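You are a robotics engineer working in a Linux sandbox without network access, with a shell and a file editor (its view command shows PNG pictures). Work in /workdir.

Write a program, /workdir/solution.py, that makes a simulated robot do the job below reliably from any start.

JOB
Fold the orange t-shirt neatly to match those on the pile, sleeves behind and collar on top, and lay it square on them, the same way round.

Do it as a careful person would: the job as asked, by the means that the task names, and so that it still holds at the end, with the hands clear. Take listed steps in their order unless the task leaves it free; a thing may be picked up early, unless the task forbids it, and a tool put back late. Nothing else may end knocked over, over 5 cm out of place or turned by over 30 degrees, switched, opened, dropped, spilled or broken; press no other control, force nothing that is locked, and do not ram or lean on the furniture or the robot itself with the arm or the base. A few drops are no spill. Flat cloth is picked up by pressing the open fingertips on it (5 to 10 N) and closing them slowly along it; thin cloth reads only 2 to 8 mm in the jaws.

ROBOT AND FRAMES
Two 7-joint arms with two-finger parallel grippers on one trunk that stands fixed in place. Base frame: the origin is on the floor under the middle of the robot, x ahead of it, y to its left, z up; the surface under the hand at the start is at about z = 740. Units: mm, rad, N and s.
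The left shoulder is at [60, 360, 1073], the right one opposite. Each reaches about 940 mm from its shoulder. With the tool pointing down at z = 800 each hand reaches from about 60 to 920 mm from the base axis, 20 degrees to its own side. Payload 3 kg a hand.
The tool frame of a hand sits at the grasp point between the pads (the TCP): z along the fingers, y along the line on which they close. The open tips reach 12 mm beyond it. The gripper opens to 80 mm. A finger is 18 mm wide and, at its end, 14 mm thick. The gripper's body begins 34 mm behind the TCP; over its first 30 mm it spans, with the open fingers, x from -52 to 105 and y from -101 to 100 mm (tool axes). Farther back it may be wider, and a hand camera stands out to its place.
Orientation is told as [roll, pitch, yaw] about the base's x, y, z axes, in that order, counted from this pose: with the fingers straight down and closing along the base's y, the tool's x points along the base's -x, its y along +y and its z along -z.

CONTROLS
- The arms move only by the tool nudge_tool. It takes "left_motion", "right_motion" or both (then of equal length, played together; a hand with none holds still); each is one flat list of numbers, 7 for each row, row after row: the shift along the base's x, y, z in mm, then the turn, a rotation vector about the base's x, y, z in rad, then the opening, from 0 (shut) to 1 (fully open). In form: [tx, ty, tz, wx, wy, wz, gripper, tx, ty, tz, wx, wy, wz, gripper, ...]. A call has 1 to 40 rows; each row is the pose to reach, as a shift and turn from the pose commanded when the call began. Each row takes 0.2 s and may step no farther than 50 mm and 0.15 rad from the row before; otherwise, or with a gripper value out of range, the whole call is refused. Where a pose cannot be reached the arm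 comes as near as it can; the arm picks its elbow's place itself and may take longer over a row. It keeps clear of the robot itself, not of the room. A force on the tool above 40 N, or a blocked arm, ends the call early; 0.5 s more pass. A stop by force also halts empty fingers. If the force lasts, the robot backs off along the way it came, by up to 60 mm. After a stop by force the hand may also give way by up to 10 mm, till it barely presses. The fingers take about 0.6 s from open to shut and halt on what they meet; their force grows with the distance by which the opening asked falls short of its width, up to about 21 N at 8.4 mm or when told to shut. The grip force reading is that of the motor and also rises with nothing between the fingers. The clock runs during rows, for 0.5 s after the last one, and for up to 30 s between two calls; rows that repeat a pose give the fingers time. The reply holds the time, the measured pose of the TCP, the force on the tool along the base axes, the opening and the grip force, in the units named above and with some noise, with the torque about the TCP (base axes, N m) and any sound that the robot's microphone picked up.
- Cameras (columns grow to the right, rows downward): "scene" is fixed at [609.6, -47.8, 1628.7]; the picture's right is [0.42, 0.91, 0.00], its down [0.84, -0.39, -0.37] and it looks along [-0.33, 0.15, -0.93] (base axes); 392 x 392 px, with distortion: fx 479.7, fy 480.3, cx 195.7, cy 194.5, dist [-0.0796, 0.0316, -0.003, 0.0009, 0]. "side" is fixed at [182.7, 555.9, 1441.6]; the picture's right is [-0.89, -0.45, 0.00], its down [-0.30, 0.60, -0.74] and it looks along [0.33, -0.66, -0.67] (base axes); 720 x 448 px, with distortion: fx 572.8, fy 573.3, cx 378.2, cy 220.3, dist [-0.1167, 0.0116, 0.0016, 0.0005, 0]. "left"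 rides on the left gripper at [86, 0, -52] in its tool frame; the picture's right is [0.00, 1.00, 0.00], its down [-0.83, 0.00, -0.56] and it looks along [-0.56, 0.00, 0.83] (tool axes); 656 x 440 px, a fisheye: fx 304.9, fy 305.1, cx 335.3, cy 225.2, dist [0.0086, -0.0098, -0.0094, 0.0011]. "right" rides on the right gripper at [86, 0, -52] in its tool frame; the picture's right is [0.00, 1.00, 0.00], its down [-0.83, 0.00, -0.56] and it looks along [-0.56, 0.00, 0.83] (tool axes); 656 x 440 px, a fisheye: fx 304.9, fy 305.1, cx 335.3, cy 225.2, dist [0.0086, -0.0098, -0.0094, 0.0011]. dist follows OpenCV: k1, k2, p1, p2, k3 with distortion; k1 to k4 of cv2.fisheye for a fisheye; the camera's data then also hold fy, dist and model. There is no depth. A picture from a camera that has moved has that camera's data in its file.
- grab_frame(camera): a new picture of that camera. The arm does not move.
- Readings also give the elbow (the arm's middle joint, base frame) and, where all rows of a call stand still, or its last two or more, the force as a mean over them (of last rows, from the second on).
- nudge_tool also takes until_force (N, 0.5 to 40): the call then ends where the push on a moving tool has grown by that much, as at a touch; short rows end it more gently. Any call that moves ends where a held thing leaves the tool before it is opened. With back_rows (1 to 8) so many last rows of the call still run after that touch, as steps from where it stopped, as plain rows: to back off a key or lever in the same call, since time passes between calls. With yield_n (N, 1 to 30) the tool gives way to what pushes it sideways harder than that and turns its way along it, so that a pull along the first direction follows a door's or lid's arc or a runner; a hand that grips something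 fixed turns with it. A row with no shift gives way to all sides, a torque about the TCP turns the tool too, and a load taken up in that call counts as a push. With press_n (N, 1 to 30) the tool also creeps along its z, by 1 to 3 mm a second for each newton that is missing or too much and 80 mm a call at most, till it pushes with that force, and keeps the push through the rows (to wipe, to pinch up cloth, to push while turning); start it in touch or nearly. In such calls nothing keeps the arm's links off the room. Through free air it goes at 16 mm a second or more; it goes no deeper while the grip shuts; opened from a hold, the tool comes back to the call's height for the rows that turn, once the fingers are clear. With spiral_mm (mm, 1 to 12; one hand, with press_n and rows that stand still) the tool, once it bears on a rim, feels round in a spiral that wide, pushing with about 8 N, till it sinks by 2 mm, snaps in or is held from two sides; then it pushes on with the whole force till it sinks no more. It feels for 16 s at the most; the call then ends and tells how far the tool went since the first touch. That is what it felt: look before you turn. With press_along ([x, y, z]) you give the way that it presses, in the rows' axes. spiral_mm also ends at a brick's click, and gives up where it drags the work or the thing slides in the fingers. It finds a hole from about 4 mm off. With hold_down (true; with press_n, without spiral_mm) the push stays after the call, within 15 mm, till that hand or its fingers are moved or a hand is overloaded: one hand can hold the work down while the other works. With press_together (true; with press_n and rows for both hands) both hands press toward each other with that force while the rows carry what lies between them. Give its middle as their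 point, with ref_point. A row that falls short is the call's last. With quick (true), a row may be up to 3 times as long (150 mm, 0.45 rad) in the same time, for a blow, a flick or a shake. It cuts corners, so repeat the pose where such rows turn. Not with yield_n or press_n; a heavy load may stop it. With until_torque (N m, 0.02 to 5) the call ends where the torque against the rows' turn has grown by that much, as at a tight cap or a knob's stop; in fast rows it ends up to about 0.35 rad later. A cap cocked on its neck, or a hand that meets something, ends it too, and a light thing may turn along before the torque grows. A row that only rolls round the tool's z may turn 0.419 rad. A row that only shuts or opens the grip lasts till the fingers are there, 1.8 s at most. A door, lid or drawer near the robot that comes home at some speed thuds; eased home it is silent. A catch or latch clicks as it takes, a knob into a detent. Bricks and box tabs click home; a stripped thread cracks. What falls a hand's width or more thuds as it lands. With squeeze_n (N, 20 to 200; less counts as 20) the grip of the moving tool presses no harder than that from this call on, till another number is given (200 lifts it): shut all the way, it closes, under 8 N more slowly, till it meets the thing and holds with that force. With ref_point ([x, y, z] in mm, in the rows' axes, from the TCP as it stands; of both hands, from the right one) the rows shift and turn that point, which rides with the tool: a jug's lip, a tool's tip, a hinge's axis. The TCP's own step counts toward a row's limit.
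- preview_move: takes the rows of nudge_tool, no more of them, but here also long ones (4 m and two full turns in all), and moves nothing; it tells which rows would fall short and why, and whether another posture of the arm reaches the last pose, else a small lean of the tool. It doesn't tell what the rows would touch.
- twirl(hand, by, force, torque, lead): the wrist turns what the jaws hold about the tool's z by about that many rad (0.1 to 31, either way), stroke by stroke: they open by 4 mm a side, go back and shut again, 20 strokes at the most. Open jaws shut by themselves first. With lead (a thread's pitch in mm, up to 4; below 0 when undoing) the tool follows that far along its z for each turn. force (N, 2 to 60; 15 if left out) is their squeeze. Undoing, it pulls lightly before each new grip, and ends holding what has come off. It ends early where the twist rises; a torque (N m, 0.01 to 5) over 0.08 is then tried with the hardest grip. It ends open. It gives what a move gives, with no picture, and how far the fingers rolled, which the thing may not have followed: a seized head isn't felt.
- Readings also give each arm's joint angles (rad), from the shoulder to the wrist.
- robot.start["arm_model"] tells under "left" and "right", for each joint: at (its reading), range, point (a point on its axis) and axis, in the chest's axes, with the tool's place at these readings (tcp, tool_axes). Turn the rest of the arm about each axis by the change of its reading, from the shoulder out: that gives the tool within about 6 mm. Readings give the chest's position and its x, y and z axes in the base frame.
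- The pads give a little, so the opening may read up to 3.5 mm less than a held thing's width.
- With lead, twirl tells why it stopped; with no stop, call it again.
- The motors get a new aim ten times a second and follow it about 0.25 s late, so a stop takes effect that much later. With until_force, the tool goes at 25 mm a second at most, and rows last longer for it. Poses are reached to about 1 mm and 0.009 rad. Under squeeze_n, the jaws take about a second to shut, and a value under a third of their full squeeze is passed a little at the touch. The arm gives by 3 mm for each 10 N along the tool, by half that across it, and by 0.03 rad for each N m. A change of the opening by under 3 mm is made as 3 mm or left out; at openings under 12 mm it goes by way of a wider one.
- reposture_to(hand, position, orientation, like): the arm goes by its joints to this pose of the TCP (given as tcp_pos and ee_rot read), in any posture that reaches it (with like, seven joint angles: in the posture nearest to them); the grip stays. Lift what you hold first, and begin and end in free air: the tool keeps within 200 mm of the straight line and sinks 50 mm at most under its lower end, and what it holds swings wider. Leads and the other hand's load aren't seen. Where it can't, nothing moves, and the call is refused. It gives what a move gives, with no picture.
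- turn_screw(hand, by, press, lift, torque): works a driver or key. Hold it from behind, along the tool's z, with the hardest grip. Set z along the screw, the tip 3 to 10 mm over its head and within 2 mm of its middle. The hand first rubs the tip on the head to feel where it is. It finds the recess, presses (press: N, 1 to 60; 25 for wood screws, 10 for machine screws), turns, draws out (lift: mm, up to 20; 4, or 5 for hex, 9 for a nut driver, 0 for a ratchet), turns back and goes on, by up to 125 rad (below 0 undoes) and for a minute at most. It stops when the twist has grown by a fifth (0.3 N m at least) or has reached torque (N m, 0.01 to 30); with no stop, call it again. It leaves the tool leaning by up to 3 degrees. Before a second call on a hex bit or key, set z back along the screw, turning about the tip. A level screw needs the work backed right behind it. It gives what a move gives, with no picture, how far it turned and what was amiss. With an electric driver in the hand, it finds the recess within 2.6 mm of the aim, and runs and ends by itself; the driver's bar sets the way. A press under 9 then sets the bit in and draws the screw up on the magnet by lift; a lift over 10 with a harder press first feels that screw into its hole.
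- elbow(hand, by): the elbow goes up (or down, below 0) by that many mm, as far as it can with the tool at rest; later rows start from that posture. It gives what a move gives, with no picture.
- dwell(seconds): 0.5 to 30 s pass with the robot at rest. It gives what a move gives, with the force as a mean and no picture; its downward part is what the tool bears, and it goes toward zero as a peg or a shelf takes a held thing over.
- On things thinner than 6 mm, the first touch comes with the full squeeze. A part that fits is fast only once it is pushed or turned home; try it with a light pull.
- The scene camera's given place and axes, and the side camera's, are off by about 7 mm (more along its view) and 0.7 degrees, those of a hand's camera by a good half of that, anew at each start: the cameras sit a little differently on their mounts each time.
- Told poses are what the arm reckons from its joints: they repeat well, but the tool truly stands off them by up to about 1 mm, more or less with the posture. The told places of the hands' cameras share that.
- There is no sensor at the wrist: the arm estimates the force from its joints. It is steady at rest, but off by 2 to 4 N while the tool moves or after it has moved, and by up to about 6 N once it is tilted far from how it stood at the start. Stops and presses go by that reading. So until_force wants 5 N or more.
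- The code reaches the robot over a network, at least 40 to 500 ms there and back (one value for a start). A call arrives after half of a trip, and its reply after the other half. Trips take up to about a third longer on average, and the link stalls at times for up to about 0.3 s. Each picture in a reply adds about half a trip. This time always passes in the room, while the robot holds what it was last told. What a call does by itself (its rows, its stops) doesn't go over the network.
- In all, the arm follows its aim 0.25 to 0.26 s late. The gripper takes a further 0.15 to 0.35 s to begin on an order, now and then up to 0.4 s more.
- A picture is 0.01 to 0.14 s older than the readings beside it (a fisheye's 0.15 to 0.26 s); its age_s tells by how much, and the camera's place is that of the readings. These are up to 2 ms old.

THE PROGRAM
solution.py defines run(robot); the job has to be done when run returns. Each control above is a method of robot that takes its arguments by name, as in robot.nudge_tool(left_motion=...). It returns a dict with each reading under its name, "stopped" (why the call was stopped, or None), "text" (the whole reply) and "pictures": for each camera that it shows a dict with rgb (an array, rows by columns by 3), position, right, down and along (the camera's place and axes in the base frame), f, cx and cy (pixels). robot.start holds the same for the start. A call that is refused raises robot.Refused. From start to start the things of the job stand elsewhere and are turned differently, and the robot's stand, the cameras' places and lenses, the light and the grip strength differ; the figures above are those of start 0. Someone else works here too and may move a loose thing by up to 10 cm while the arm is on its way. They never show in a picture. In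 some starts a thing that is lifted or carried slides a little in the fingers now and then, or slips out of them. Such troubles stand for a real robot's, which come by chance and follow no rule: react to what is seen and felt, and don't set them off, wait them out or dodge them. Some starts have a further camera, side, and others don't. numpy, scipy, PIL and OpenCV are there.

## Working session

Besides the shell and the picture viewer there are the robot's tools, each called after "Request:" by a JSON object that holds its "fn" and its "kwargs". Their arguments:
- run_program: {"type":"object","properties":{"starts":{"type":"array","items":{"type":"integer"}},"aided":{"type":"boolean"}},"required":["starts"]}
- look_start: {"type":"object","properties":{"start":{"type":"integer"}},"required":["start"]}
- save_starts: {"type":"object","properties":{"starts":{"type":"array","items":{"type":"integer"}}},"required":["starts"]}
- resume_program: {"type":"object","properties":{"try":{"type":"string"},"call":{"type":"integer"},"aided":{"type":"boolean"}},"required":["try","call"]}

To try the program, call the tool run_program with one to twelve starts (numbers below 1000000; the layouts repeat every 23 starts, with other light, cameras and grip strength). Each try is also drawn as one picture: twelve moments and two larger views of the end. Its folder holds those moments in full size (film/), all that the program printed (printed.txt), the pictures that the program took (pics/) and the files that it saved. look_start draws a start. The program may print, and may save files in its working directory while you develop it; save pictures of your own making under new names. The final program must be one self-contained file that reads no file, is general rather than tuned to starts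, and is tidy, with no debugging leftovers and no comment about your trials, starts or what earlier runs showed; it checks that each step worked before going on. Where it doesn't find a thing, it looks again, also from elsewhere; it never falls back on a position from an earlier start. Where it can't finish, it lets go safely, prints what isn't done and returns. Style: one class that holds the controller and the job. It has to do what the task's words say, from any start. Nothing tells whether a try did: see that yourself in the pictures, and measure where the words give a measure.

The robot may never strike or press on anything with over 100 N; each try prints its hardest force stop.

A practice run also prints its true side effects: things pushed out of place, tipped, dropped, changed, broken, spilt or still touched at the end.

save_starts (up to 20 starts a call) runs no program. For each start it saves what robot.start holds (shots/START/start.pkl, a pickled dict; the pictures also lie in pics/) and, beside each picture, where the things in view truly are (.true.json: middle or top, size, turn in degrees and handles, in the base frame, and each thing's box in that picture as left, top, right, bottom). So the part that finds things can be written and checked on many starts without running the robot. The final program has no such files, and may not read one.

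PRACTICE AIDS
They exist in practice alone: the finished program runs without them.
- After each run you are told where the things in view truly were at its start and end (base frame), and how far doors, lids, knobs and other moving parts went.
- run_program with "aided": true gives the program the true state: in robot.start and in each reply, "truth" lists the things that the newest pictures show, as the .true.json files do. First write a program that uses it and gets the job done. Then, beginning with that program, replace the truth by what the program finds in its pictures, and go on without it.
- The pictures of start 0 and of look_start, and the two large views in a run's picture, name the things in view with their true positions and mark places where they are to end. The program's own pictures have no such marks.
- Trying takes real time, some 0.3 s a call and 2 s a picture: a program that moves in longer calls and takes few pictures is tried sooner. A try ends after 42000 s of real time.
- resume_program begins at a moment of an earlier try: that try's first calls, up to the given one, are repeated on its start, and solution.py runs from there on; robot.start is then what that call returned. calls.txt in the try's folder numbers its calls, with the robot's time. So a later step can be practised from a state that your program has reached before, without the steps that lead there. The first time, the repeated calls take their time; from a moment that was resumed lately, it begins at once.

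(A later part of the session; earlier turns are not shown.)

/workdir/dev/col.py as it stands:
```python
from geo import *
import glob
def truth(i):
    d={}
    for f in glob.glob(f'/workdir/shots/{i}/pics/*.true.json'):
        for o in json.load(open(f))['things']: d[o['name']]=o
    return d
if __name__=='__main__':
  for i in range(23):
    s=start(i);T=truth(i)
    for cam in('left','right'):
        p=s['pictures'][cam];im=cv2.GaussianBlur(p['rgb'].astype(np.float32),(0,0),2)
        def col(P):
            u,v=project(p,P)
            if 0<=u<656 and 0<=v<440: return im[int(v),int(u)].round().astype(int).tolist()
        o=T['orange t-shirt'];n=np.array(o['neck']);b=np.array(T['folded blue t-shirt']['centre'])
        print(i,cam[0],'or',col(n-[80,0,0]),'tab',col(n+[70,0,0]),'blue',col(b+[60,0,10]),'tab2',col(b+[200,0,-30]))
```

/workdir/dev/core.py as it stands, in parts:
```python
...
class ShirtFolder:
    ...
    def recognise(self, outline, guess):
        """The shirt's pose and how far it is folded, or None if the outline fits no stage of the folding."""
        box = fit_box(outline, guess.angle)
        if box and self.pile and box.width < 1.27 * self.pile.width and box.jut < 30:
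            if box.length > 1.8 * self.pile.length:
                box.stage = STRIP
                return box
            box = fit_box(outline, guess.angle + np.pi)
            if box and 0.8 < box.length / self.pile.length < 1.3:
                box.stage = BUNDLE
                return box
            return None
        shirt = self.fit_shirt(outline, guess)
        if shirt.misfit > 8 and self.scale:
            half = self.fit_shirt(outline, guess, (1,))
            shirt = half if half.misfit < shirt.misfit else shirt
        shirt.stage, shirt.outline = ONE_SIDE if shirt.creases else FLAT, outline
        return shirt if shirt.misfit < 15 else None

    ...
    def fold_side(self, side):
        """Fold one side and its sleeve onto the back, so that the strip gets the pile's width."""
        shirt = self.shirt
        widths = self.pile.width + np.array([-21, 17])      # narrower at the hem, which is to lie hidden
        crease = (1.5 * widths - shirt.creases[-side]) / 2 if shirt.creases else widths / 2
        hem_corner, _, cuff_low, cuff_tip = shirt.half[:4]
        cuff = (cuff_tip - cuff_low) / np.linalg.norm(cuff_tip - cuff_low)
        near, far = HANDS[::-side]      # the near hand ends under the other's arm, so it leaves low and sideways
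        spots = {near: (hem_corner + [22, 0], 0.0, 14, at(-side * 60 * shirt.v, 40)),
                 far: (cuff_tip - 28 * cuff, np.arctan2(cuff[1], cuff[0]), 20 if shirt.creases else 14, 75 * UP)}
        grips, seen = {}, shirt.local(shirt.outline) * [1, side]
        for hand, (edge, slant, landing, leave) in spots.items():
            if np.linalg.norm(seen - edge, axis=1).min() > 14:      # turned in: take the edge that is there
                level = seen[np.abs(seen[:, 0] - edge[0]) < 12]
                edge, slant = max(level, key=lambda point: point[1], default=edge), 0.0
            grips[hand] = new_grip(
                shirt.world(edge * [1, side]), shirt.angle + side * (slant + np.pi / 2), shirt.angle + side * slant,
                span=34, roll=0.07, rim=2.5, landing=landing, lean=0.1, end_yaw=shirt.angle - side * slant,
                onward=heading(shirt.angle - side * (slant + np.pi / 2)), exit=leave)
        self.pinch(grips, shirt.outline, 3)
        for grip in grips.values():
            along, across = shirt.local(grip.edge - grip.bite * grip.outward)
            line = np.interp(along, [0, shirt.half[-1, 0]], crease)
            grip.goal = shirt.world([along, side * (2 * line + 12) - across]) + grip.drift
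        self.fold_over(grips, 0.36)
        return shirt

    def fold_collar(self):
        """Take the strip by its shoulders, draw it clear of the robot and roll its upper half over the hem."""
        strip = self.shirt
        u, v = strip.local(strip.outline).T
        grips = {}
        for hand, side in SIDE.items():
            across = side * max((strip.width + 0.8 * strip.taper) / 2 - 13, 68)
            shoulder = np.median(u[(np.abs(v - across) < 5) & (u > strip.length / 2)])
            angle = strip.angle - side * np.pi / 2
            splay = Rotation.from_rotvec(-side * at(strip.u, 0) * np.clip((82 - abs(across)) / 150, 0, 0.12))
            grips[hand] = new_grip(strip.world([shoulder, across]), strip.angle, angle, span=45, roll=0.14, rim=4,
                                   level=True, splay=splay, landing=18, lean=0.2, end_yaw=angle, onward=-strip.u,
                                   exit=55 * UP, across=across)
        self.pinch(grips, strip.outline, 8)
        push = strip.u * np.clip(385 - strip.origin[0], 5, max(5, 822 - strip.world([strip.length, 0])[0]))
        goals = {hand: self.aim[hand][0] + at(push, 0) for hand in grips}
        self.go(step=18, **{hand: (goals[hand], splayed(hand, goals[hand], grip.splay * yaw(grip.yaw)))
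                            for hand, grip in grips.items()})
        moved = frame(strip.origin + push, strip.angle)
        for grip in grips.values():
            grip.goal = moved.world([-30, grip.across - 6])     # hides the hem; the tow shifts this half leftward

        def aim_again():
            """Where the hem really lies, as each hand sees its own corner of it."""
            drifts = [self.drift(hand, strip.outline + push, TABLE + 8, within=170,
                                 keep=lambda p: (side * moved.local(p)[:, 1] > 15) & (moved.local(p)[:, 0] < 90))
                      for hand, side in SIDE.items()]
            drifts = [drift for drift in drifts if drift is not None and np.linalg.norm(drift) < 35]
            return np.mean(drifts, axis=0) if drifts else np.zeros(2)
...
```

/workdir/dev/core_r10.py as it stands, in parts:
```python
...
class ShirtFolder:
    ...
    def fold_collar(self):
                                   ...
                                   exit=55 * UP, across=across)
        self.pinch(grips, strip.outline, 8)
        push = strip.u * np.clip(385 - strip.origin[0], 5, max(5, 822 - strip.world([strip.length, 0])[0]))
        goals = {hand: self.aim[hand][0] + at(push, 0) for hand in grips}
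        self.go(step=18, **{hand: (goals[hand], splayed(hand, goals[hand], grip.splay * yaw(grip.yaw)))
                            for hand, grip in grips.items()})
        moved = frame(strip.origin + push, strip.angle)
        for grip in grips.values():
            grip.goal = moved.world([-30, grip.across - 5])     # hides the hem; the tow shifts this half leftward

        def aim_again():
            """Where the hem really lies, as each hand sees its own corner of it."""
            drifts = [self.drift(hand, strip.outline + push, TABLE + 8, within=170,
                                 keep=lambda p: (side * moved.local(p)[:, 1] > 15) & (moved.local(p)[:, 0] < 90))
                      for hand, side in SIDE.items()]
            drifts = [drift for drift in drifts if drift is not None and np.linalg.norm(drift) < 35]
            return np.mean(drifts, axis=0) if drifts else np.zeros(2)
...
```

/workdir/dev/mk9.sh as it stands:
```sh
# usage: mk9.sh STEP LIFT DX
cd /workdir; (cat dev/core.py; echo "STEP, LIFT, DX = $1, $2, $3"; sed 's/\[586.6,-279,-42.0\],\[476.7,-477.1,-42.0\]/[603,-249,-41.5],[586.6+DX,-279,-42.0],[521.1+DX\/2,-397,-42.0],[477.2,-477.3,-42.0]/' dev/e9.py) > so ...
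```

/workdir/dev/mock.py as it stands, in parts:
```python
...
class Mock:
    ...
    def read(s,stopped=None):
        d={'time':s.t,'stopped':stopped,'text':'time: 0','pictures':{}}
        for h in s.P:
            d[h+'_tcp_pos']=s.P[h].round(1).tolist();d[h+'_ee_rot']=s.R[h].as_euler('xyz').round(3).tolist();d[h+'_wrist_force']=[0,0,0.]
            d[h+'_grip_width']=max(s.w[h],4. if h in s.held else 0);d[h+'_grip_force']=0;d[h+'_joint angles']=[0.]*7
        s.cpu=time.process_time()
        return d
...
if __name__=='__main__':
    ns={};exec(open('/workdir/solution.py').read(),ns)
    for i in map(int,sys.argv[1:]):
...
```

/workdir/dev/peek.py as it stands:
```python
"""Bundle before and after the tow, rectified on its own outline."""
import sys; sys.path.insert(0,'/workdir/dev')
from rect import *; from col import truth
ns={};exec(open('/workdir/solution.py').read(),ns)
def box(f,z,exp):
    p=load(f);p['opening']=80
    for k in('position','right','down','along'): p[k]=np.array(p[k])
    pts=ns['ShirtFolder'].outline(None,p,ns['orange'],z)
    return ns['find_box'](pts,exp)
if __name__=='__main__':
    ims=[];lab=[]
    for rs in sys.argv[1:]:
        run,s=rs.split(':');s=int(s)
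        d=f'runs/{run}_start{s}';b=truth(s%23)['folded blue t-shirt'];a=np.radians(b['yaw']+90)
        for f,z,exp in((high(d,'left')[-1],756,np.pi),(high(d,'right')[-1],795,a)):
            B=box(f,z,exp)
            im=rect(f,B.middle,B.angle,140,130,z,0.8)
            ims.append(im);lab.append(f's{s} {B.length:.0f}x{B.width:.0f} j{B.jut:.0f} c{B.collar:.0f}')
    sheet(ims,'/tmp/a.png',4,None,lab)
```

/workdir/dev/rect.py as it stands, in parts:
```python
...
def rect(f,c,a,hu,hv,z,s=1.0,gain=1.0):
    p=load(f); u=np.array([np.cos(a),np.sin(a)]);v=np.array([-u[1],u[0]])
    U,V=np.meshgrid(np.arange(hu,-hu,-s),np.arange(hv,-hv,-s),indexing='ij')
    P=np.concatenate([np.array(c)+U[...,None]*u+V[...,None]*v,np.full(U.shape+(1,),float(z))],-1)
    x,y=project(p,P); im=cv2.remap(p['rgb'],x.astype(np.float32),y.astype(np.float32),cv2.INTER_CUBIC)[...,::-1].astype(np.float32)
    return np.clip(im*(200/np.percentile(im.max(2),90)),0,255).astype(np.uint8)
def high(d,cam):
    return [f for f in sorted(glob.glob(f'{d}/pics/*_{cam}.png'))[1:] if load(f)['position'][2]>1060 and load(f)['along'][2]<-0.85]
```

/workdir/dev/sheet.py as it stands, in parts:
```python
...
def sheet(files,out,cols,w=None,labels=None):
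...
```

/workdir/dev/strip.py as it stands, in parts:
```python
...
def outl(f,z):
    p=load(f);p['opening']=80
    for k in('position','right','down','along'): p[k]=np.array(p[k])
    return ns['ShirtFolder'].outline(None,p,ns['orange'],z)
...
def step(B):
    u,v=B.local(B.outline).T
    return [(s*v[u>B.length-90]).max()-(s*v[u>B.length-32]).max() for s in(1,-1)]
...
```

View /tmp/a.png

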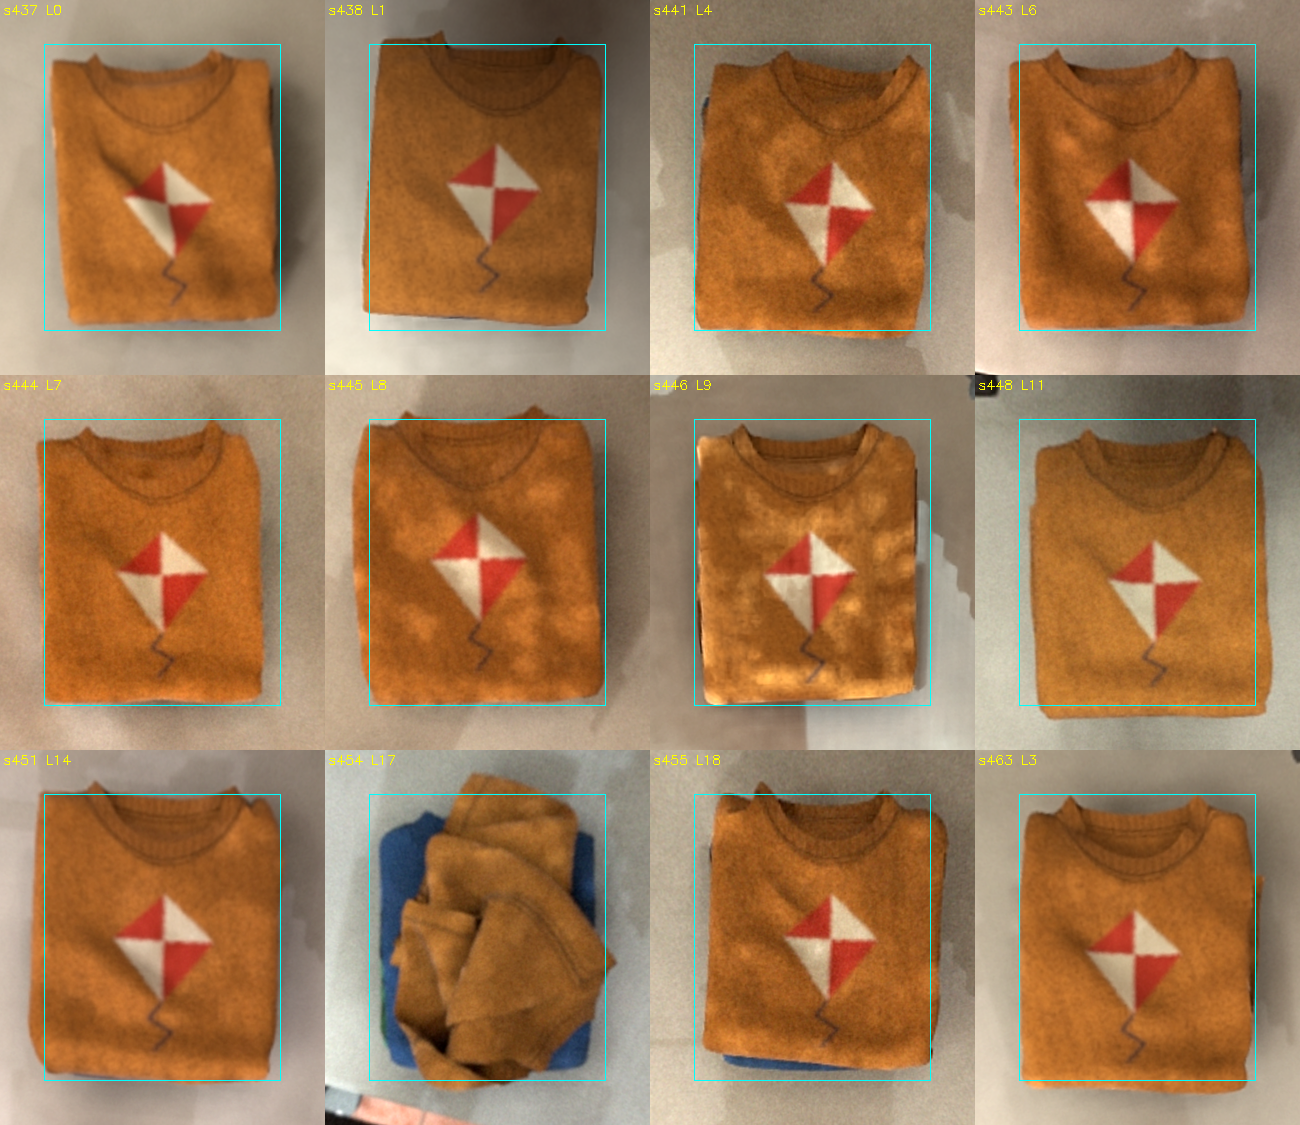

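View /workdir/runs/032_start454/film.png

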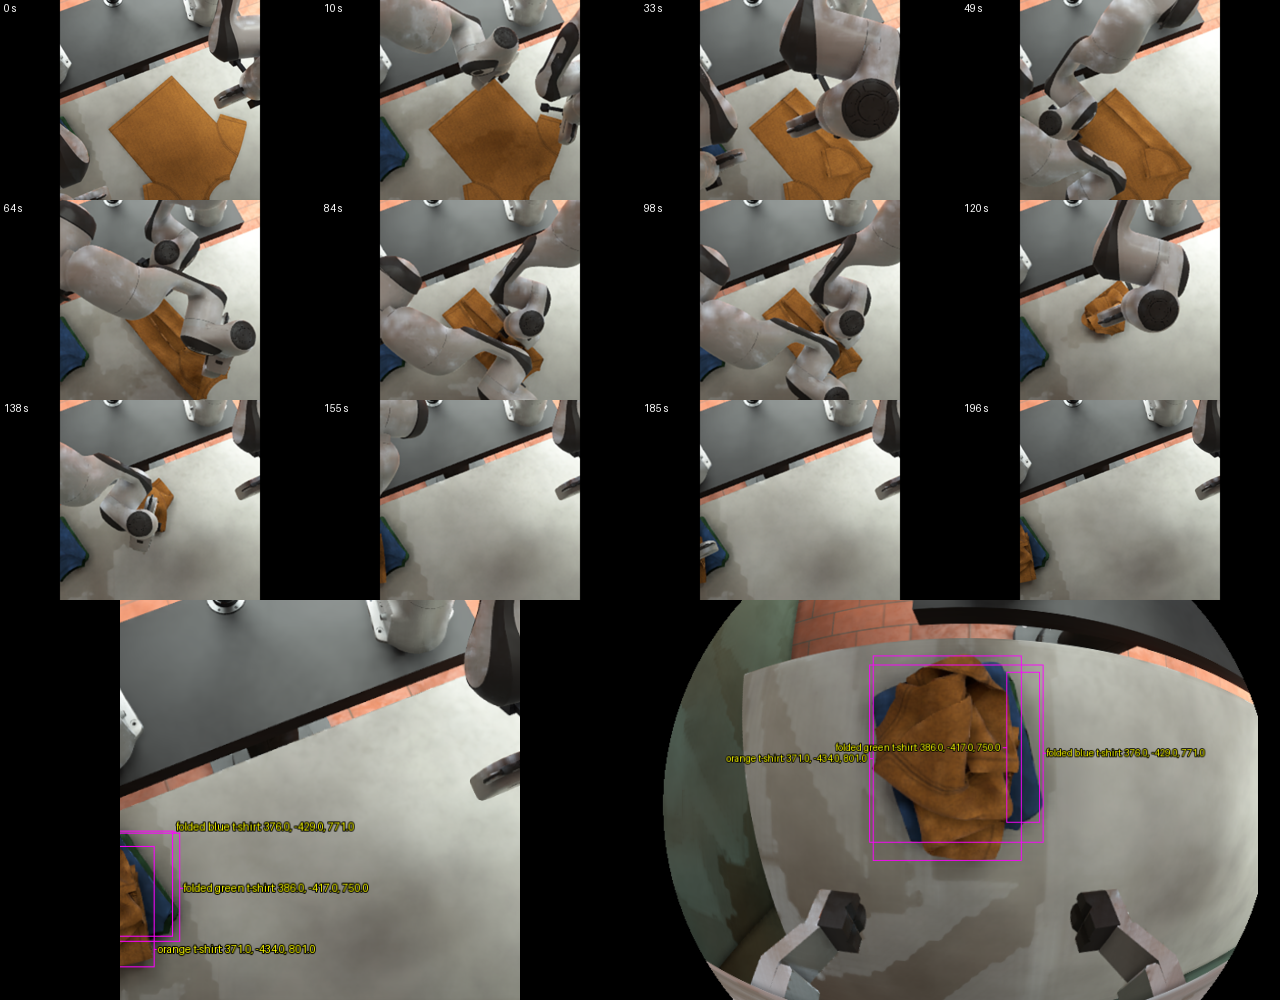

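```bash
cd /workdir; cat > dev/shoulder.py <<'E'
import sys; sys.path.insert(0,'/workdir/dev')
from strip import *
for run in sys.argv[1:]:
  for d in sorted(glob.glob(f'runs/{run}_start*')):
    for f in high(d,'left'):
        P=outl(f,746);q=ns['fit_box'](P,0.) if P is not None else None
        if q and q.width<240 and q.length>400:S=q
    u,v=S.local(S.outline).T;out=[]
    for side in(1,-1):
        ac=side*max((S.width+.8*S.taper)/2-13,68);k=(abs(v-ac)<5)&(u>S.length/2)
        out.append((round(np.median(u[k])-S.length),int((u[k]<S.length-45).sum()),int(k.sum())))
    if any(o[1] or o[0]<-28 for o in out): print(d,'w %.0f taper %.0f'%(S.width,S.taper),'(shoulder-L, flank points, all)',out)
E
python3 dev/shoulder.py 026 027 028 029 030 031 032
python3 - <<'E'
import sys; sys.path.insert(0,'/workdir/dev')
sys.argv=['x']
from strip import *
ims=[];lab=[]
for s in(454,441):
    d=f'runs/032_start{s}'
    for f in high(d,'left')[1:]:
        P=outl(f,746);c=(P.min(0)+P.max(0))/2
        ims.append(rect(f,c,0.3 if s==454 else .15,250,190,746,1.0));lab.append(f'{s} '+f[-12:])
sheet(ims,'/tmp/a.png',3,None,lab)
E
```

```text
runs/030_start428 w 177 taper 8 (shoulder-L, flank points, all) [(-18, 1, 10), (-18, 0, 4)]
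runs/030_start434 w 182 taper 19 (shoulder-L, flank points, all) [(-38, 6, 17), (-18, 0, 3)]
runs/032_start441 w 177 taper 11 (shoulder-L, flank points, all) [(-31, 3, 15), (-18, 0, 4)]
runs/032_start454 w 175 taper 23 (shoulder-L, flank points, all) [(-195, 14, 19), (-44, 10, 21)]
```

View /tmp/a.png

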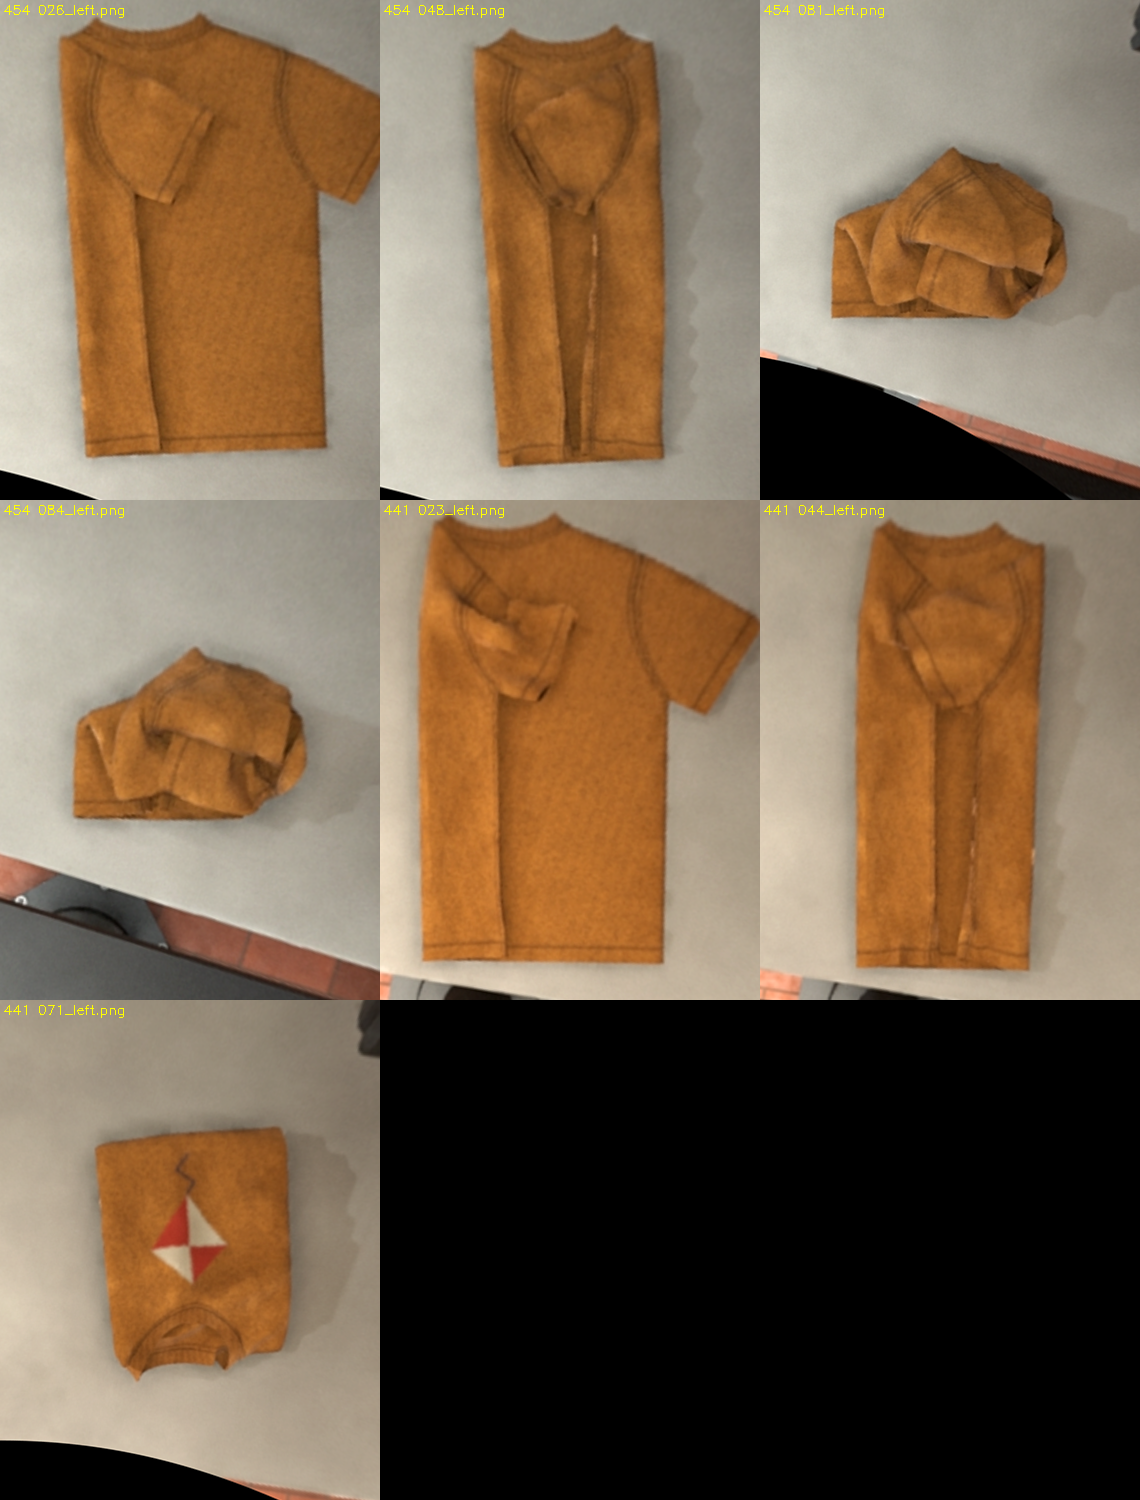

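```bash
cd /workdir; cat > dev/shoulder2.py <<'E'
import sys; sys.path.insert(0,'/workdir/dev')
from strip import *
R=[];ims=[];lab=[]
for run in sys.argv[1:]:
  for d in sorted(glob.glob(f'runs/{run}_start*')):
    s=int(d.split('start')[1])
    for f in high(d,'left'):
        P=outl(f,746);q=ns['fit_box'](P,0.) if P is not None else None
        if q and q.width<240 and q.length>400:S,F=q,f
    u,v=S.local(S.outline).T;r=[int(run),s];g=[]
    for side in(1,-1):
        old=max((S.width+.8*S.taper)/2-13,68)
        corner=(side*v[u>S.length-50]).max();ac=side*max(corner-12,68)
        sh=u[np.argmax(u-3*abs(v-ac))];g.append((sh,ac))
        r+=[old,corner,abs(ac),sh-S.length,(side*v[u<25]).max()]
    B0=box(high(d,'left')[-1],756,np.pi) if s!=454 else None
    st=step(B0) if B0 else [np.nan]*2
    R.append(r+[st[1]-st[0],B0.collar if B0 else np.nan,S.collar])
    if s in(454,441,434,453,430,428):
        im=np.ascontiguousarray(rect(F,S.world([S.length-60,0]),S.angle,80,115,746,0.6))
        for sh,ac in g: cv2.circle(im,(int((115-ac)/.6),int((80-(sh-S.length+60))/.6)),4,(255,255,0),1)
        ims.append(im);lab.append(str(s))
sheet(ims,'/tmp/a.png',3,None,lab)
R=np.array(R);np.set_printoptions(suppress=True,linewidth=200,precision=1)
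print('cols: run s | L: old corner across sh hem | R: same | step collar stripcollar')
print('mean',np.nanmean(R,0));print('sd  ',np.nanstd(R,0));print('min ',np.nanmin(R,0));print('max ',np.nanmax(R,0))
k=~np.isnan(R[:,12]);R=R[k];sh=(R[:,3]-R[:,8])/2;hm=(R[:,6]-R[:,11])/2
D=np.column_stack([R[:,0]==r for r in np.unique(R[:,0])]).astype(float)
for name,y in(('step',R[:,12]),('collar',R[:,13])):
    for lab,X in(('none',D),('sh,hem',np.column_stack([sh,hm,D])),('sh,hem,collar',np.column_stack([sh,hm,R[:,14],D]))):
        c=np.linalg.lstsq(X,y,rcond=None)[0];print(name,lab,np.array2string(c,precision=2),'sd %.2f'%(y-X@c).std())
print('sh sd',sh.std().round(1),'mean',sh.mean().round(1),'hem sd',hm.std().round(1))
E
python3 dev/shoulder2.py 026 027 028 029 030 031 032
```

```text
cols: run s | L: old corner across sh hem | R: same | step collar stripcollar
mean [ 29.  412.8  79.   89.9  77.9 -12.1  89.6  79.   90.1  78.2 -14.7  87.1   8.1   3.6   3.7]
sd   [ 2.  33.8  3.3  3.2  3.2  2.4  2.8  3.3  2.8  2.6  1.8  3.1  7.1  7.7  3.9]
min  [ 26.  346.   68.9  81.6  69.6 -17.4  80.9  68.9  77.1  68.  -18.3  79.9  -4.2 -21.3  -6.5]
max  [ 32.  476.   86.2  98.2  86.2  -5.3  96.3  86.2  96.6  84.6  -5.8  95.   27.5  19.   13.7]
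step none [10.66 10.27 14.76  2.92  5.68  7.31  5.75] sd 6.15
step sh,hem [-0.66  1.88  8.59  8.84 12.9   0.31  3.39  3.13  2.97] sd 5.95
step sh,hem,collar [-0.85  1.96 -0.11  8.77  8.96 12.99  0.66  3.85  3.5   3.39] sd 5.93
collar none [ 4.73  5.97  3.99 -0.01  2.89  2.71  5.26] sd 7.48
collar sh,hem [ 2.37  1.46  5.5   7.05  4.65 -2.07  0.07 -1.53  1.34] sd 6.70
collar sh,hem,collar [ 1.59  1.78 -0.44  6.24  7.51  5.03 -0.67  1.88 -0.05  3.  ] sd 6.52
sh sd 1.2 mean -0.1 hem sd 1.1
```

View /tmp/a.png

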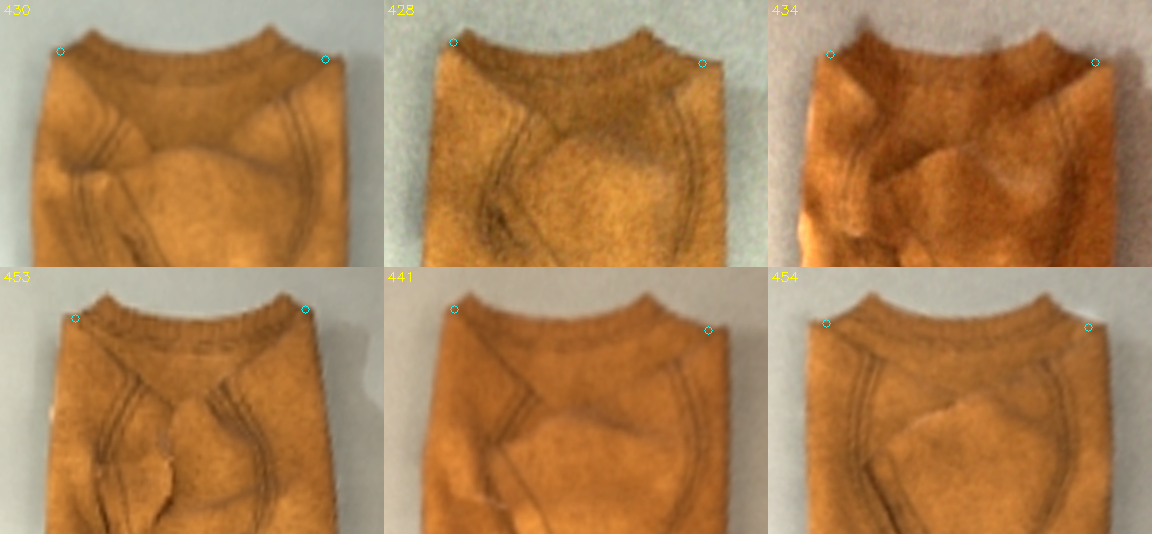

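```bash
cd /workdir; cat > dev/heap.py <<'E'
import sys; sys.path.insert(0,'/workdir/dev')
from strip import *
R=[]
for d in sorted(glob.glob('runs/02[6-9]_start*')+glob.glob('runs/03*_start*')+glob.glob('runs/01[34]_start*')):
    s=int(d.split('start')[1]);F=high(d,'left')
    for f in F:
        P=outl(f,746);q=ns['fit_box'](P,0.) if P is not None else None
        if q and q.width<240 and q.length>400:S=q
    B=ns['fit_box'](outl(F[-1],756),S.angle+np.pi);r=[B.length,B.width,B.taper,B.jut,B.ragged]
    if s==454: print('heap',np.round(r,1))
    else: R.append(r)
R=np.array(R);print(len(R),'length width taper jut ragged');print('min',R.min(0).round(1));print('max',R.max(0).round(1))
E
python3 dev/heap.py
```

```text
heap [224.  135.6 -39.9  18.1  15.8]
106 length width taper jut ragged
min [217.3 170.6 -23.9   1.1   0.5]
max [244.8 197.8  14.6   8.1   4. ]
```

```bash
cd /workdir; python3 - <<'E'
s=open('dev/core_r11.py').read()
def rep(a,b):
    global s
    assert s.count(a)==1,a
    s=s.replace(a,b)
rep('''            across = side * max((strip.width + 0.8 * strip.taper) / 2 - 13, 68)
            shoulder = np.median(u[(np.abs(v - across) < 5) & (u > strip.length / 2)])
''','''            across = side * max((side * v[u > strip.length - 32]).max() - 11, 68)
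            shoulder = u[np.argmax(u - 3 * np.abs(v - across))]
''')
rep("grip.across - 6]","grip.across - 5]")
rep("crease = (1.5 * widths - shirt.creases[-side]) / 2 if shirt.creases else widths / 2\n",
    "crease = (1.5 * widths - 3 - shirt.creases[-side]) / 2 if shirt.creases else widths / 2 + 3\n")
rep("if box and 0.8 < box.length / self.pile.length < 1.3:","if box and 0.8 < box.length / self.pile.length < 1.3 and box.ragged < 8:")
for f in('dev/core_r12.py','dev/core.py','solution.py'): open(f,'w').write(s)
print(max(map(len,s.split('\n'))))
E
diff dev/core_r11.py solution.py
sed -i 's/u>S.length-50\]).max();ac=side\*max(corner-12,68)/u>S.length-32]).max();ac=side*max(corner-11,68)/' dev/shoulder2.py; python3 dev/shoulder2.py 026 027 028 029 030 031 032 | head -5; cd /tmp; python3 /workdir/dev/mock.py 4 5 7 8
```

```text
120
493c493
<             if box and 0.8 < box.length / self.pile.length < 1.3:
---
>             if box and 0.8 < box.length / self.pile.length < 1.3 and box.ragged < 8:
694c694
<         crease = (1.5 * widths - shirt.creases[-side]) / 2 if shirt.creases else widths / 2
---
>         crease = (1.5 * widths - 3 - shirt.creases[-side]) / 2 if shirt.creases else widths / 2 + 3
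723,724c723,724
<             across = side * max((strip.width + 0.8 * strip.taper) / 2 - 13, 68)
<             shoulder = np.median(u[(np.abs(v - across) < 5) & (u > strip.length / 2)])
---
>             across = side * max((side * v[u > strip.length - 32]).max() - 11, 68)
>             shoulder = u[np.argmax(u - 3 * np.abs(v - across))]
737c737
<             grip.goal = moved.world([-30, grip.across - 6])     # hides the hem; the tow shifts this half leftward
---
>             grip.goal = moved.world([-30, grip.across - 5])     # hides the hem; the tow shifts this half leftward
cols: run s | L: old corner across sh hem | R: same | step collar stripcollar
mean [ 29.  412.8  79.   89.   78.  -12.1  89.6  79.   89.1  78.1 -14.7  87.1   8.1   3.6   3.7]
sd   [ 2.  33.8  3.3  3.5  3.5  2.5  2.8  3.3  3.   2.8  1.9  3.1  7.1  7.7  3.9]
min  [ 26.  346.   68.9  79.3  68.3 -17.2  80.9  68.9  74.5  68.  -18.3  79.9  -4.2 -21.3  -6.5]
max  [ 32.  476.   86.2  97.4  86.4  -3.4  96.3  86.2  95.9  84.9  -5.8  95.   27.5  19.   13.7]
The shirt lies folded on the pile.
== start 4 time 122.3 cpu 2.4 calls 75 179
Not done: the shirt is not folded neatly: it measures 203 by 189 mm, those on the pile 232 by 192 mm.
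== start 5 time 116.9 cpu 2.6 calls 75 180
The shirt lies folded on the pile.
== start 7 time 115.1 cpu 1.6 calls 75 187
Not done: the shirt is not folded neatly: it measures 205 by 188 mm, those on the pile 231 by 191 mm.
== start 8 time 117.9 cpu 2.0 calls 75 186
```

Request:
{"fn": "run_program", "kwargs": {"starts": [477,464,480,486,499,474,472,475,481,479,470,460], "aided": false}}

```text
start 477: the program ran to its end; ended at 132 s after 70 calls; force stops 0; side effects: none; picture: runs/033_start477/film.png
truly, at the start (base frame, mm): orange t-shirt middle [542.0, 16.0, 742.0], its own corners (two of the hem, then the upper outer ends) [[377.0, -216.0, 742.0], [269.0, 99.0, 742.0], [569.0, 292.0, 743.0], [732.0, -185.0, 743.0]], the middle of its top edge [734.0, 82.0, 742.0], 100% lying open; folded blue t-shirt middle [376.0, -429.0, 771.0], turned -75.0 degrees; folded green t-shirt middle [386.0, -417.0, 750.0], turned -78.0 degrees
truly, at the end (base frame, mm): orange t-shirt middle [372.0, -435.0, 793.0], its own corners (two of the hem, then the upper outer ends) [[439.0, -398.0, 790.0], [458.0, -454.0, 791.0], [405.0, -377.0, 797.0], [413.0, -480.0, 791.0]], the middle of its top edge [492.0, -419.0, 782.0], 29% lying open; folded blue t-shirt middle [376.0, -429.0, 771.0], turned -75.0 degrees; folded green t-shirt middle [386.0, -417.0, 750.0], turned -78.0 degrees
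The shirt lies folded on the pile.

start 464: the program ran to its end; ended at 176 s after 87 calls; force stops 0; side effects: none; picture: runs/033_start464/film.png
truly, at the start (base frame, mm): orange t-shirt middle [477.0, 34.0, 742.0], its own corners (two of the hem, then the upper outer ends) [[274.0, -166.0, 742.0], [222.0, 163.0, 742.0], [551.0, 301.0, 743.0], [630.0, -197.0, 743.0]], the middle of its top edge [677.0, 66.0, 742.0], 100% lying open; folded blue t-shirt middle [497.0, -422.0, 771.0], turned -110.0 degrees; folded green t-shirt middle [507.0, -418.0, 750.0], turned -113.0 degrees
truly, at the end (base frame, mm): orange t-shirt middle [495.0, -417.0, 793.0], its own corners (two of the hem, then the upper outer ends) [[577.0, -436.0, 791.0], [555.0, -492.0, 791.0], [555.0, -378.0, 795.0], [518.0, -484.0, 795.0]], the middle of its top edge [595.0, -462.0, 783.0], 27% lying open; folded blue t-shirt middle [498.0, -422.0, 771.0], turned -111.0 degrees; folded green t-shirt middle [507.0, -418.0, 750.0], turned -113.0 degrees
The shirt lies folded on the pile.

start 480: the program ran to its end; ended at 169 s after 73 calls; force stops 0; side effects: none; picture: runs/033_start480/film.png
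truly, at the start (base frame, mm): orange t-shirt middle [539.0, 34.0, 742.0], its own corners (two of the hem, then the upper outer ends) [[335.0, -165.0, 742.0], [285.0, 164.0, 742.0], [615.0, 301.0, 743.0], [690.0, -198.0, 743.0]], the middle of its top edge [740.0, 65.0, 742.0], 100% lying open; folded blue t-shirt middle [379.0, -380.0, 771.0], turned -87.0 degrees; folded green t-shirt middle [391.0, -374.0, 750.0], turned -90.0 degrees
truly, at the end (base frame, mm): orange t-shirt middle [361.0, -374.0, 793.0], its own corners (two of the hem, then the upper outer ends) [[434.0, -348.0, 790.0], [439.0, -405.0, 791.0], [398.0, -319.0, 796.0], [413.0, -417.0, 791.0]], the middle of its top edge [480.0, -353.0, 783.0], 29% lying open; folded blue t-shirt middle [379.0, -380.0, 771.0], turned -87.0 degrees; folded green t-shirt middle [391.0, -374.0, 750.0], turned -90.0 degrees
The shirt lies folded on the pile.

start 486: the program ran to its end; ended at 154 s after 72 calls; force stops 0; side effects: none; picture: runs/033_start486/film.png
truly, at the start (base frame, mm): orange t-shirt middle [553.0, -1.0, 742.0], its own corners (two of the hem, then the upper outer ends) [[349.0, -201.0, 742.0], [299.0, 129.0, 742.0], [628.0, 266.0, 743.0], [705.0, -233.0, 743.0]], the middle of its top edge [753.0, 30.0, 742.0], 100% lying open; folded blue t-shirt middle [511.0, -443.0, 771.0], turned -101.0 degrees; folded green t-shirt middle [521.0, -445.0, 750.0], turned -104.0 degrees
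truly, at the end (base frame, mm): orange t-shirt middle [499.0, -441.0, 793.0], its own corners (two of the hem, then the upper outer ends) [[585.0, -439.0, 792.0], [575.0, -495.0, 790.0], [546.0, -406.0, 799.0], [524.0, -502.0, 791.0]], the middle of its top edge [614.0, -463.0, 783.0], 27% lying open; folded blue t-shirt middle [511.0, -443.0, 771.0], turned -101.0 degrees; folded green t-shirt middle [521.0, -445.0, 750.0], turned -104.0 degrees
The shirt lies folded on the pile.

start 499: the program ran to its end; ended at 177 s after 76 calls; force stops 0; side effects: none; picture: runs/033_start499/film.png
truly, at the start (base frame, mm): orange t-shirt middle [490.0, 52.0, 742.0], its own corners (two of the hem, then the upper outer ends) [[274.0, -134.0, 742.0], [245.0, 197.0, 742.0], [582.0, 313.0, 743.0], [626.0, -189.0, 743.0]], the middle of its top edge [692.0, 69.0, 742.0], 100% lying open; folded blue t-shirt middle [397.0, -381.0, 771.0], turned -67.0 degrees; folded green t-shirt middle [405.0, -374.0, 750.0], turned -70.0 degrees
truly, at the end (base frame, mm): orange t-shirt middle [380.0, -386.0, 793.0], its own corners (two of the hem, then the upper outer ends) [[444.0, -349.0, 790.0], [464.0, -388.0, 791.0], [389.0, -319.0, 798.0], [442.0, -416.0, 791.0]], the middle of its top edge [485.0, -331.0, 783.0], 29% lying open; folded blue t-shirt middle [397.0, -381.0, 771.0], turned -67.0 degrees; folded green t-shirt middle [405.0, -374.0, 750.0], turned -70.0 degrees
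The shirt lies folded on the pile.

start 474: the program ran to its end; ended at 167 s after 73 calls; force stops 0; side effects: none; picture: runs/033_start474/film.png
truly, at the start (base frame, mm): orange t-shirt middle [501.0, -34.0, 742.0], its own corners (two of the hem, then the upper outer ends) [[310.0, -246.0, 742.0], [240.0, 80.0, 742.0], [560.0, 236.0, 743.0], [666.0, -257.0, 743.0]], the middle of its top edge [699.0, 8.0, 742.0], 100% lying open; folded blue t-shirt middle [415.0, -462.0, 771.0], turned -85.0 degrees; folded green t-shirt middle [427.0, -455.0, 750.0], turned -87.0 degrees
truly, at the end (base frame, mm): orange t-shirt middle [397.0, -461.0, 793.0], its own corners (two of the hem, then the upper outer ends) [[474.0, -424.0, 791.0], [486.0, -481.0, 792.0], [429.0, -419.0, 805.0], [428.0, -509.0, 790.0]], the middle of its top edge [516.0, -452.0, 783.0], 29% lying open; folded blue t-shirt middle [415.0, -463.0, 771.0], turned -85.0 degrees; folded green t-shirt middle [427.0, -455.0, 750.0], turned -87.0 degrees
Not done: the shirt is not folded neatly: its halves lie askew.

start 472: the program ran to its end; ended at 149 s after 74 calls; force stops 0; side effects: none; picture: runs/033_start472/film.png
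truly, at the start (base frame, mm): orange t-shirt middle [505.0, 12.0, 742.0], its own corners (two of the hem, then the upper outer ends) [[275.0, -157.0, 742.0], [272.0, 176.0, 742.0], [617.0, 266.0, 743.0], [623.0, -239.0, 743.0]], the middle of its top edge [708.0, 14.0, 742.0], 100% lying open; folded blue t-shirt middle [401.0, -403.0, 771.0], turned -119.0 degrees; folded green t-shirt middle [410.0, -399.0, 750.0], turned -121.0 degrees
truly, at the end (base frame, mm): orange t-shirt middle [384.0, -386.0, 793.0], its own corners (two of the hem, then the upper outer ends) [[465.0, -401.0, 790.0], [443.0, -454.0, 790.0], [440.0, -345.0, 797.0], [393.0, -448.0, 790.0]], the middle of its top edge [490.0, -434.0, 783.0], 28% lying open; folded blue t-shirt middle [401.0, -403.0, 771.0], turned -119.0 degrees; folded green t-shirt middle [410.0, -399.0, 750.0], turned -121.0 degrees
The shirt lies folded on the pile.

start 475: the program ran to its end; ended at 153 s after 80 calls; force stops 0; side effects: none; picture: runs/033_start475/film.png
truly, at the start (base frame, mm): orange t-shirt middle [531.0, 39.0, 742.0], its own corners (two of the hem, then the upper outer ends) [[285.0, -106.0, 742.0], [316.0, 226.0, 742.0], [669.0, 279.0, 743.0], [622.0, -223.0, 743.0]], the middle of its top edge [733.0, 20.0, 742.0], 100% lying open; folded blue t-shirt middle [515.0, -392.0, 771.0], turned -104.0 degrees; folded green t-shirt middle [525.0, -392.0, 750.0], turned -106.0 degrees
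truly, at the end (base frame, mm): orange t-shirt middle [513.0, -394.0, 792.0], its own corners (two of the hem, then the upper outer ends) [[597.0, -414.0, 791.0], [576.0, -469.0, 790.0], [564.0, -354.0, 795.0], [534.0, -458.0, 792.0]], the middle of its top edge [621.0, -426.0, 783.0], 28% lying open; folded blue t-shirt middle [515.0, -392.0, 771.0], turned -104.0 degrees; folded green t-shirt middle [525.0, -392.0, 750.0], turned -106.0 degrees
The shirt lies folded on the pile.

start 481: the program ran to its end; ended at 165 s after 71 calls; force stops 0; side effects: none; picture: runs/033_start481/film.png
truly, at the start (base frame, mm): orange t-shirt middle [525.0, 33.0, 742.0], its own corners (two of the hem, then the upper outer ends) [[295.0, -135.0, 742.0], [292.0, 198.0, 742.0], [638.0, 287.0, 743.0], [642.0, -218.0, 743.0]], the middle of its top edge [728.0, 35.0, 742.0], 100% lying open; folded blue t-shirt middle [426.0, -366.0, 771.0], turned -88.0 degrees; folded green t-shirt middle [436.0, -362.0, 750.0], turned -91.0 degrees
truly, at the end (base frame, mm): orange t-shirt middle [407.0, -365.0, 793.0], its own corners (two of the hem, then the upper outer ends) [[480.0, -341.0, 790.0], [491.0, -401.0, 790.0], [442.0, -309.0, 795.0], [437.0, -406.0, 791.0]], the middle of its top edge [525.0, -364.0, 783.0], 29% lying open; folded blue t-shirt middle [426.0, -366.0, 771.0], turned -88.0 degrees; folded green t-shirt middle [436.0, -362.0, 750.0], turned -91.0 degrees
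The shirt lies folded on the pile.

start 479: the program ran to its end; ended at 176 s after 82 calls; force stops 0; side effects: none; picture: runs/033_start479/film.png
truly, at the start (base frame, mm): orange t-shirt middle [503.0, 24.0, 742.0], its own corners (two of the hem, then the upper outer ends) [[291.0, -167.0, 742.0], [255.0, 164.0, 742.0], [590.0, 287.0, 743.0], [645.0, -215.0, 743.0]], the middle of its top edge [705.0, 46.0, 742.0], 100% lying open; folded blue t-shirt middle [529.0, -427.0, 771.0], turned -58.0 degrees; folded green t-shirt middle [534.0, -421.0, 750.0], turned -61.0 degrees
truly, at the end (base frame, mm): orange t-shirt middle [517.0, -429.0, 793.0], its own corners (two of the hem, then the upper outer ends) [[563.0, -367.0, 792.0], [610.0, -422.0, 791.0], [523.0, -362.0, 798.0], [568.0, -440.0, 789.0]], the middle of its top edge [620.0, -367.0, 783.0], 29% lying open; folded blue t-shirt middle [529.0, -427.0, 771.0], turned -58.0 degrees; folded green t-shirt middle [534.0, -421.0, 750.0], turned -61.0 degrees
The shirt lies folded on the pile.

start 470: the program ran to its end; ended at 129 s after 69 calls; force stops 0; side effects: none; picture: runs/033_start470/film.png
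truly, at the start (base frame, mm): orange t-shirt middle [513.0, 38.0, 742.0], its own corners (two of the hem, then the upper outer ends) [[267.0, -105.0, 742.0], [299.0, 226.0, 742.0], [652.0, 279.0, 743.0], [603.0, -224.0, 743.0]], the middle of its top edge [715.0, 19.0, 742.0], 100% lying open; folded blue t-shirt middle [443.0, -367.0, 771.0], turned -97.0 degrees; folded green t-shirt middle [453.0, -370.0, 750.0], turned -99.0 degrees
truly, at the end (base frame, mm): orange t-shirt middle [431.0, -360.0, 793.0], its own corners (two of the hem, then the upper outer ends) [[502.0, -358.0, 789.0], [501.0, -417.0, 791.0], [478.0, -312.0, 797.0], [459.0, -425.0, 791.0]], the middle of its top edge [553.0, -374.0, 783.0], 29% lying open; folded blue t-shirt middle [443.0, -367.0, 771.0], turned -97.0 degrees; folded green t-shirt middle [453.0, -370.0, 750.0], turned -99.0 degrees
The shirt lies folded on the pile.

start 460: the program ran to its end; ended at 149 s after 74 calls; force stops 0; side effects: none; picture: runs/033_start460/film.png
truly, at the start (base frame, mm): orange t-shirt middle [500.0, 109.0, 742.0], its own corners (two of the hem, then the upper outer ends) [[263.0, -50.0, 742.0], [274.0, 283.0, 742.0], [623.0, 358.0, 743.0], [607.0, -147.0, 743.0]], the middle of its top edge [703.0, 103.0, 742.0], 100% lying open; folded blue t-shirt middle [467.0, -339.0, 771.0], turned -69.0 degrees; folded green t-shirt middle [476.0, -331.0, 750.0], turned -71.0 degrees
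truly, at the end (base frame, mm): orange t-shirt middle [448.0, -337.0, 793.0], its own corners (two of the hem, then the upper outer ends) [[511.0, -297.0, 795.0], [543.0, -341.0, 793.0], [448.0, -266.0, 797.0], [510.0, -371.0, 792.0]], the middle of its top edge [554.0, -287.0, 783.0], 28% lying open; folded blue t-shirt middle [467.0, -339.0, 771.0], turned -69.0 degrees; folded green t-shirt middle [476.0, -331.0, 750.0], turned -71.0 degrees
The shirt lies folded on the pile.
```

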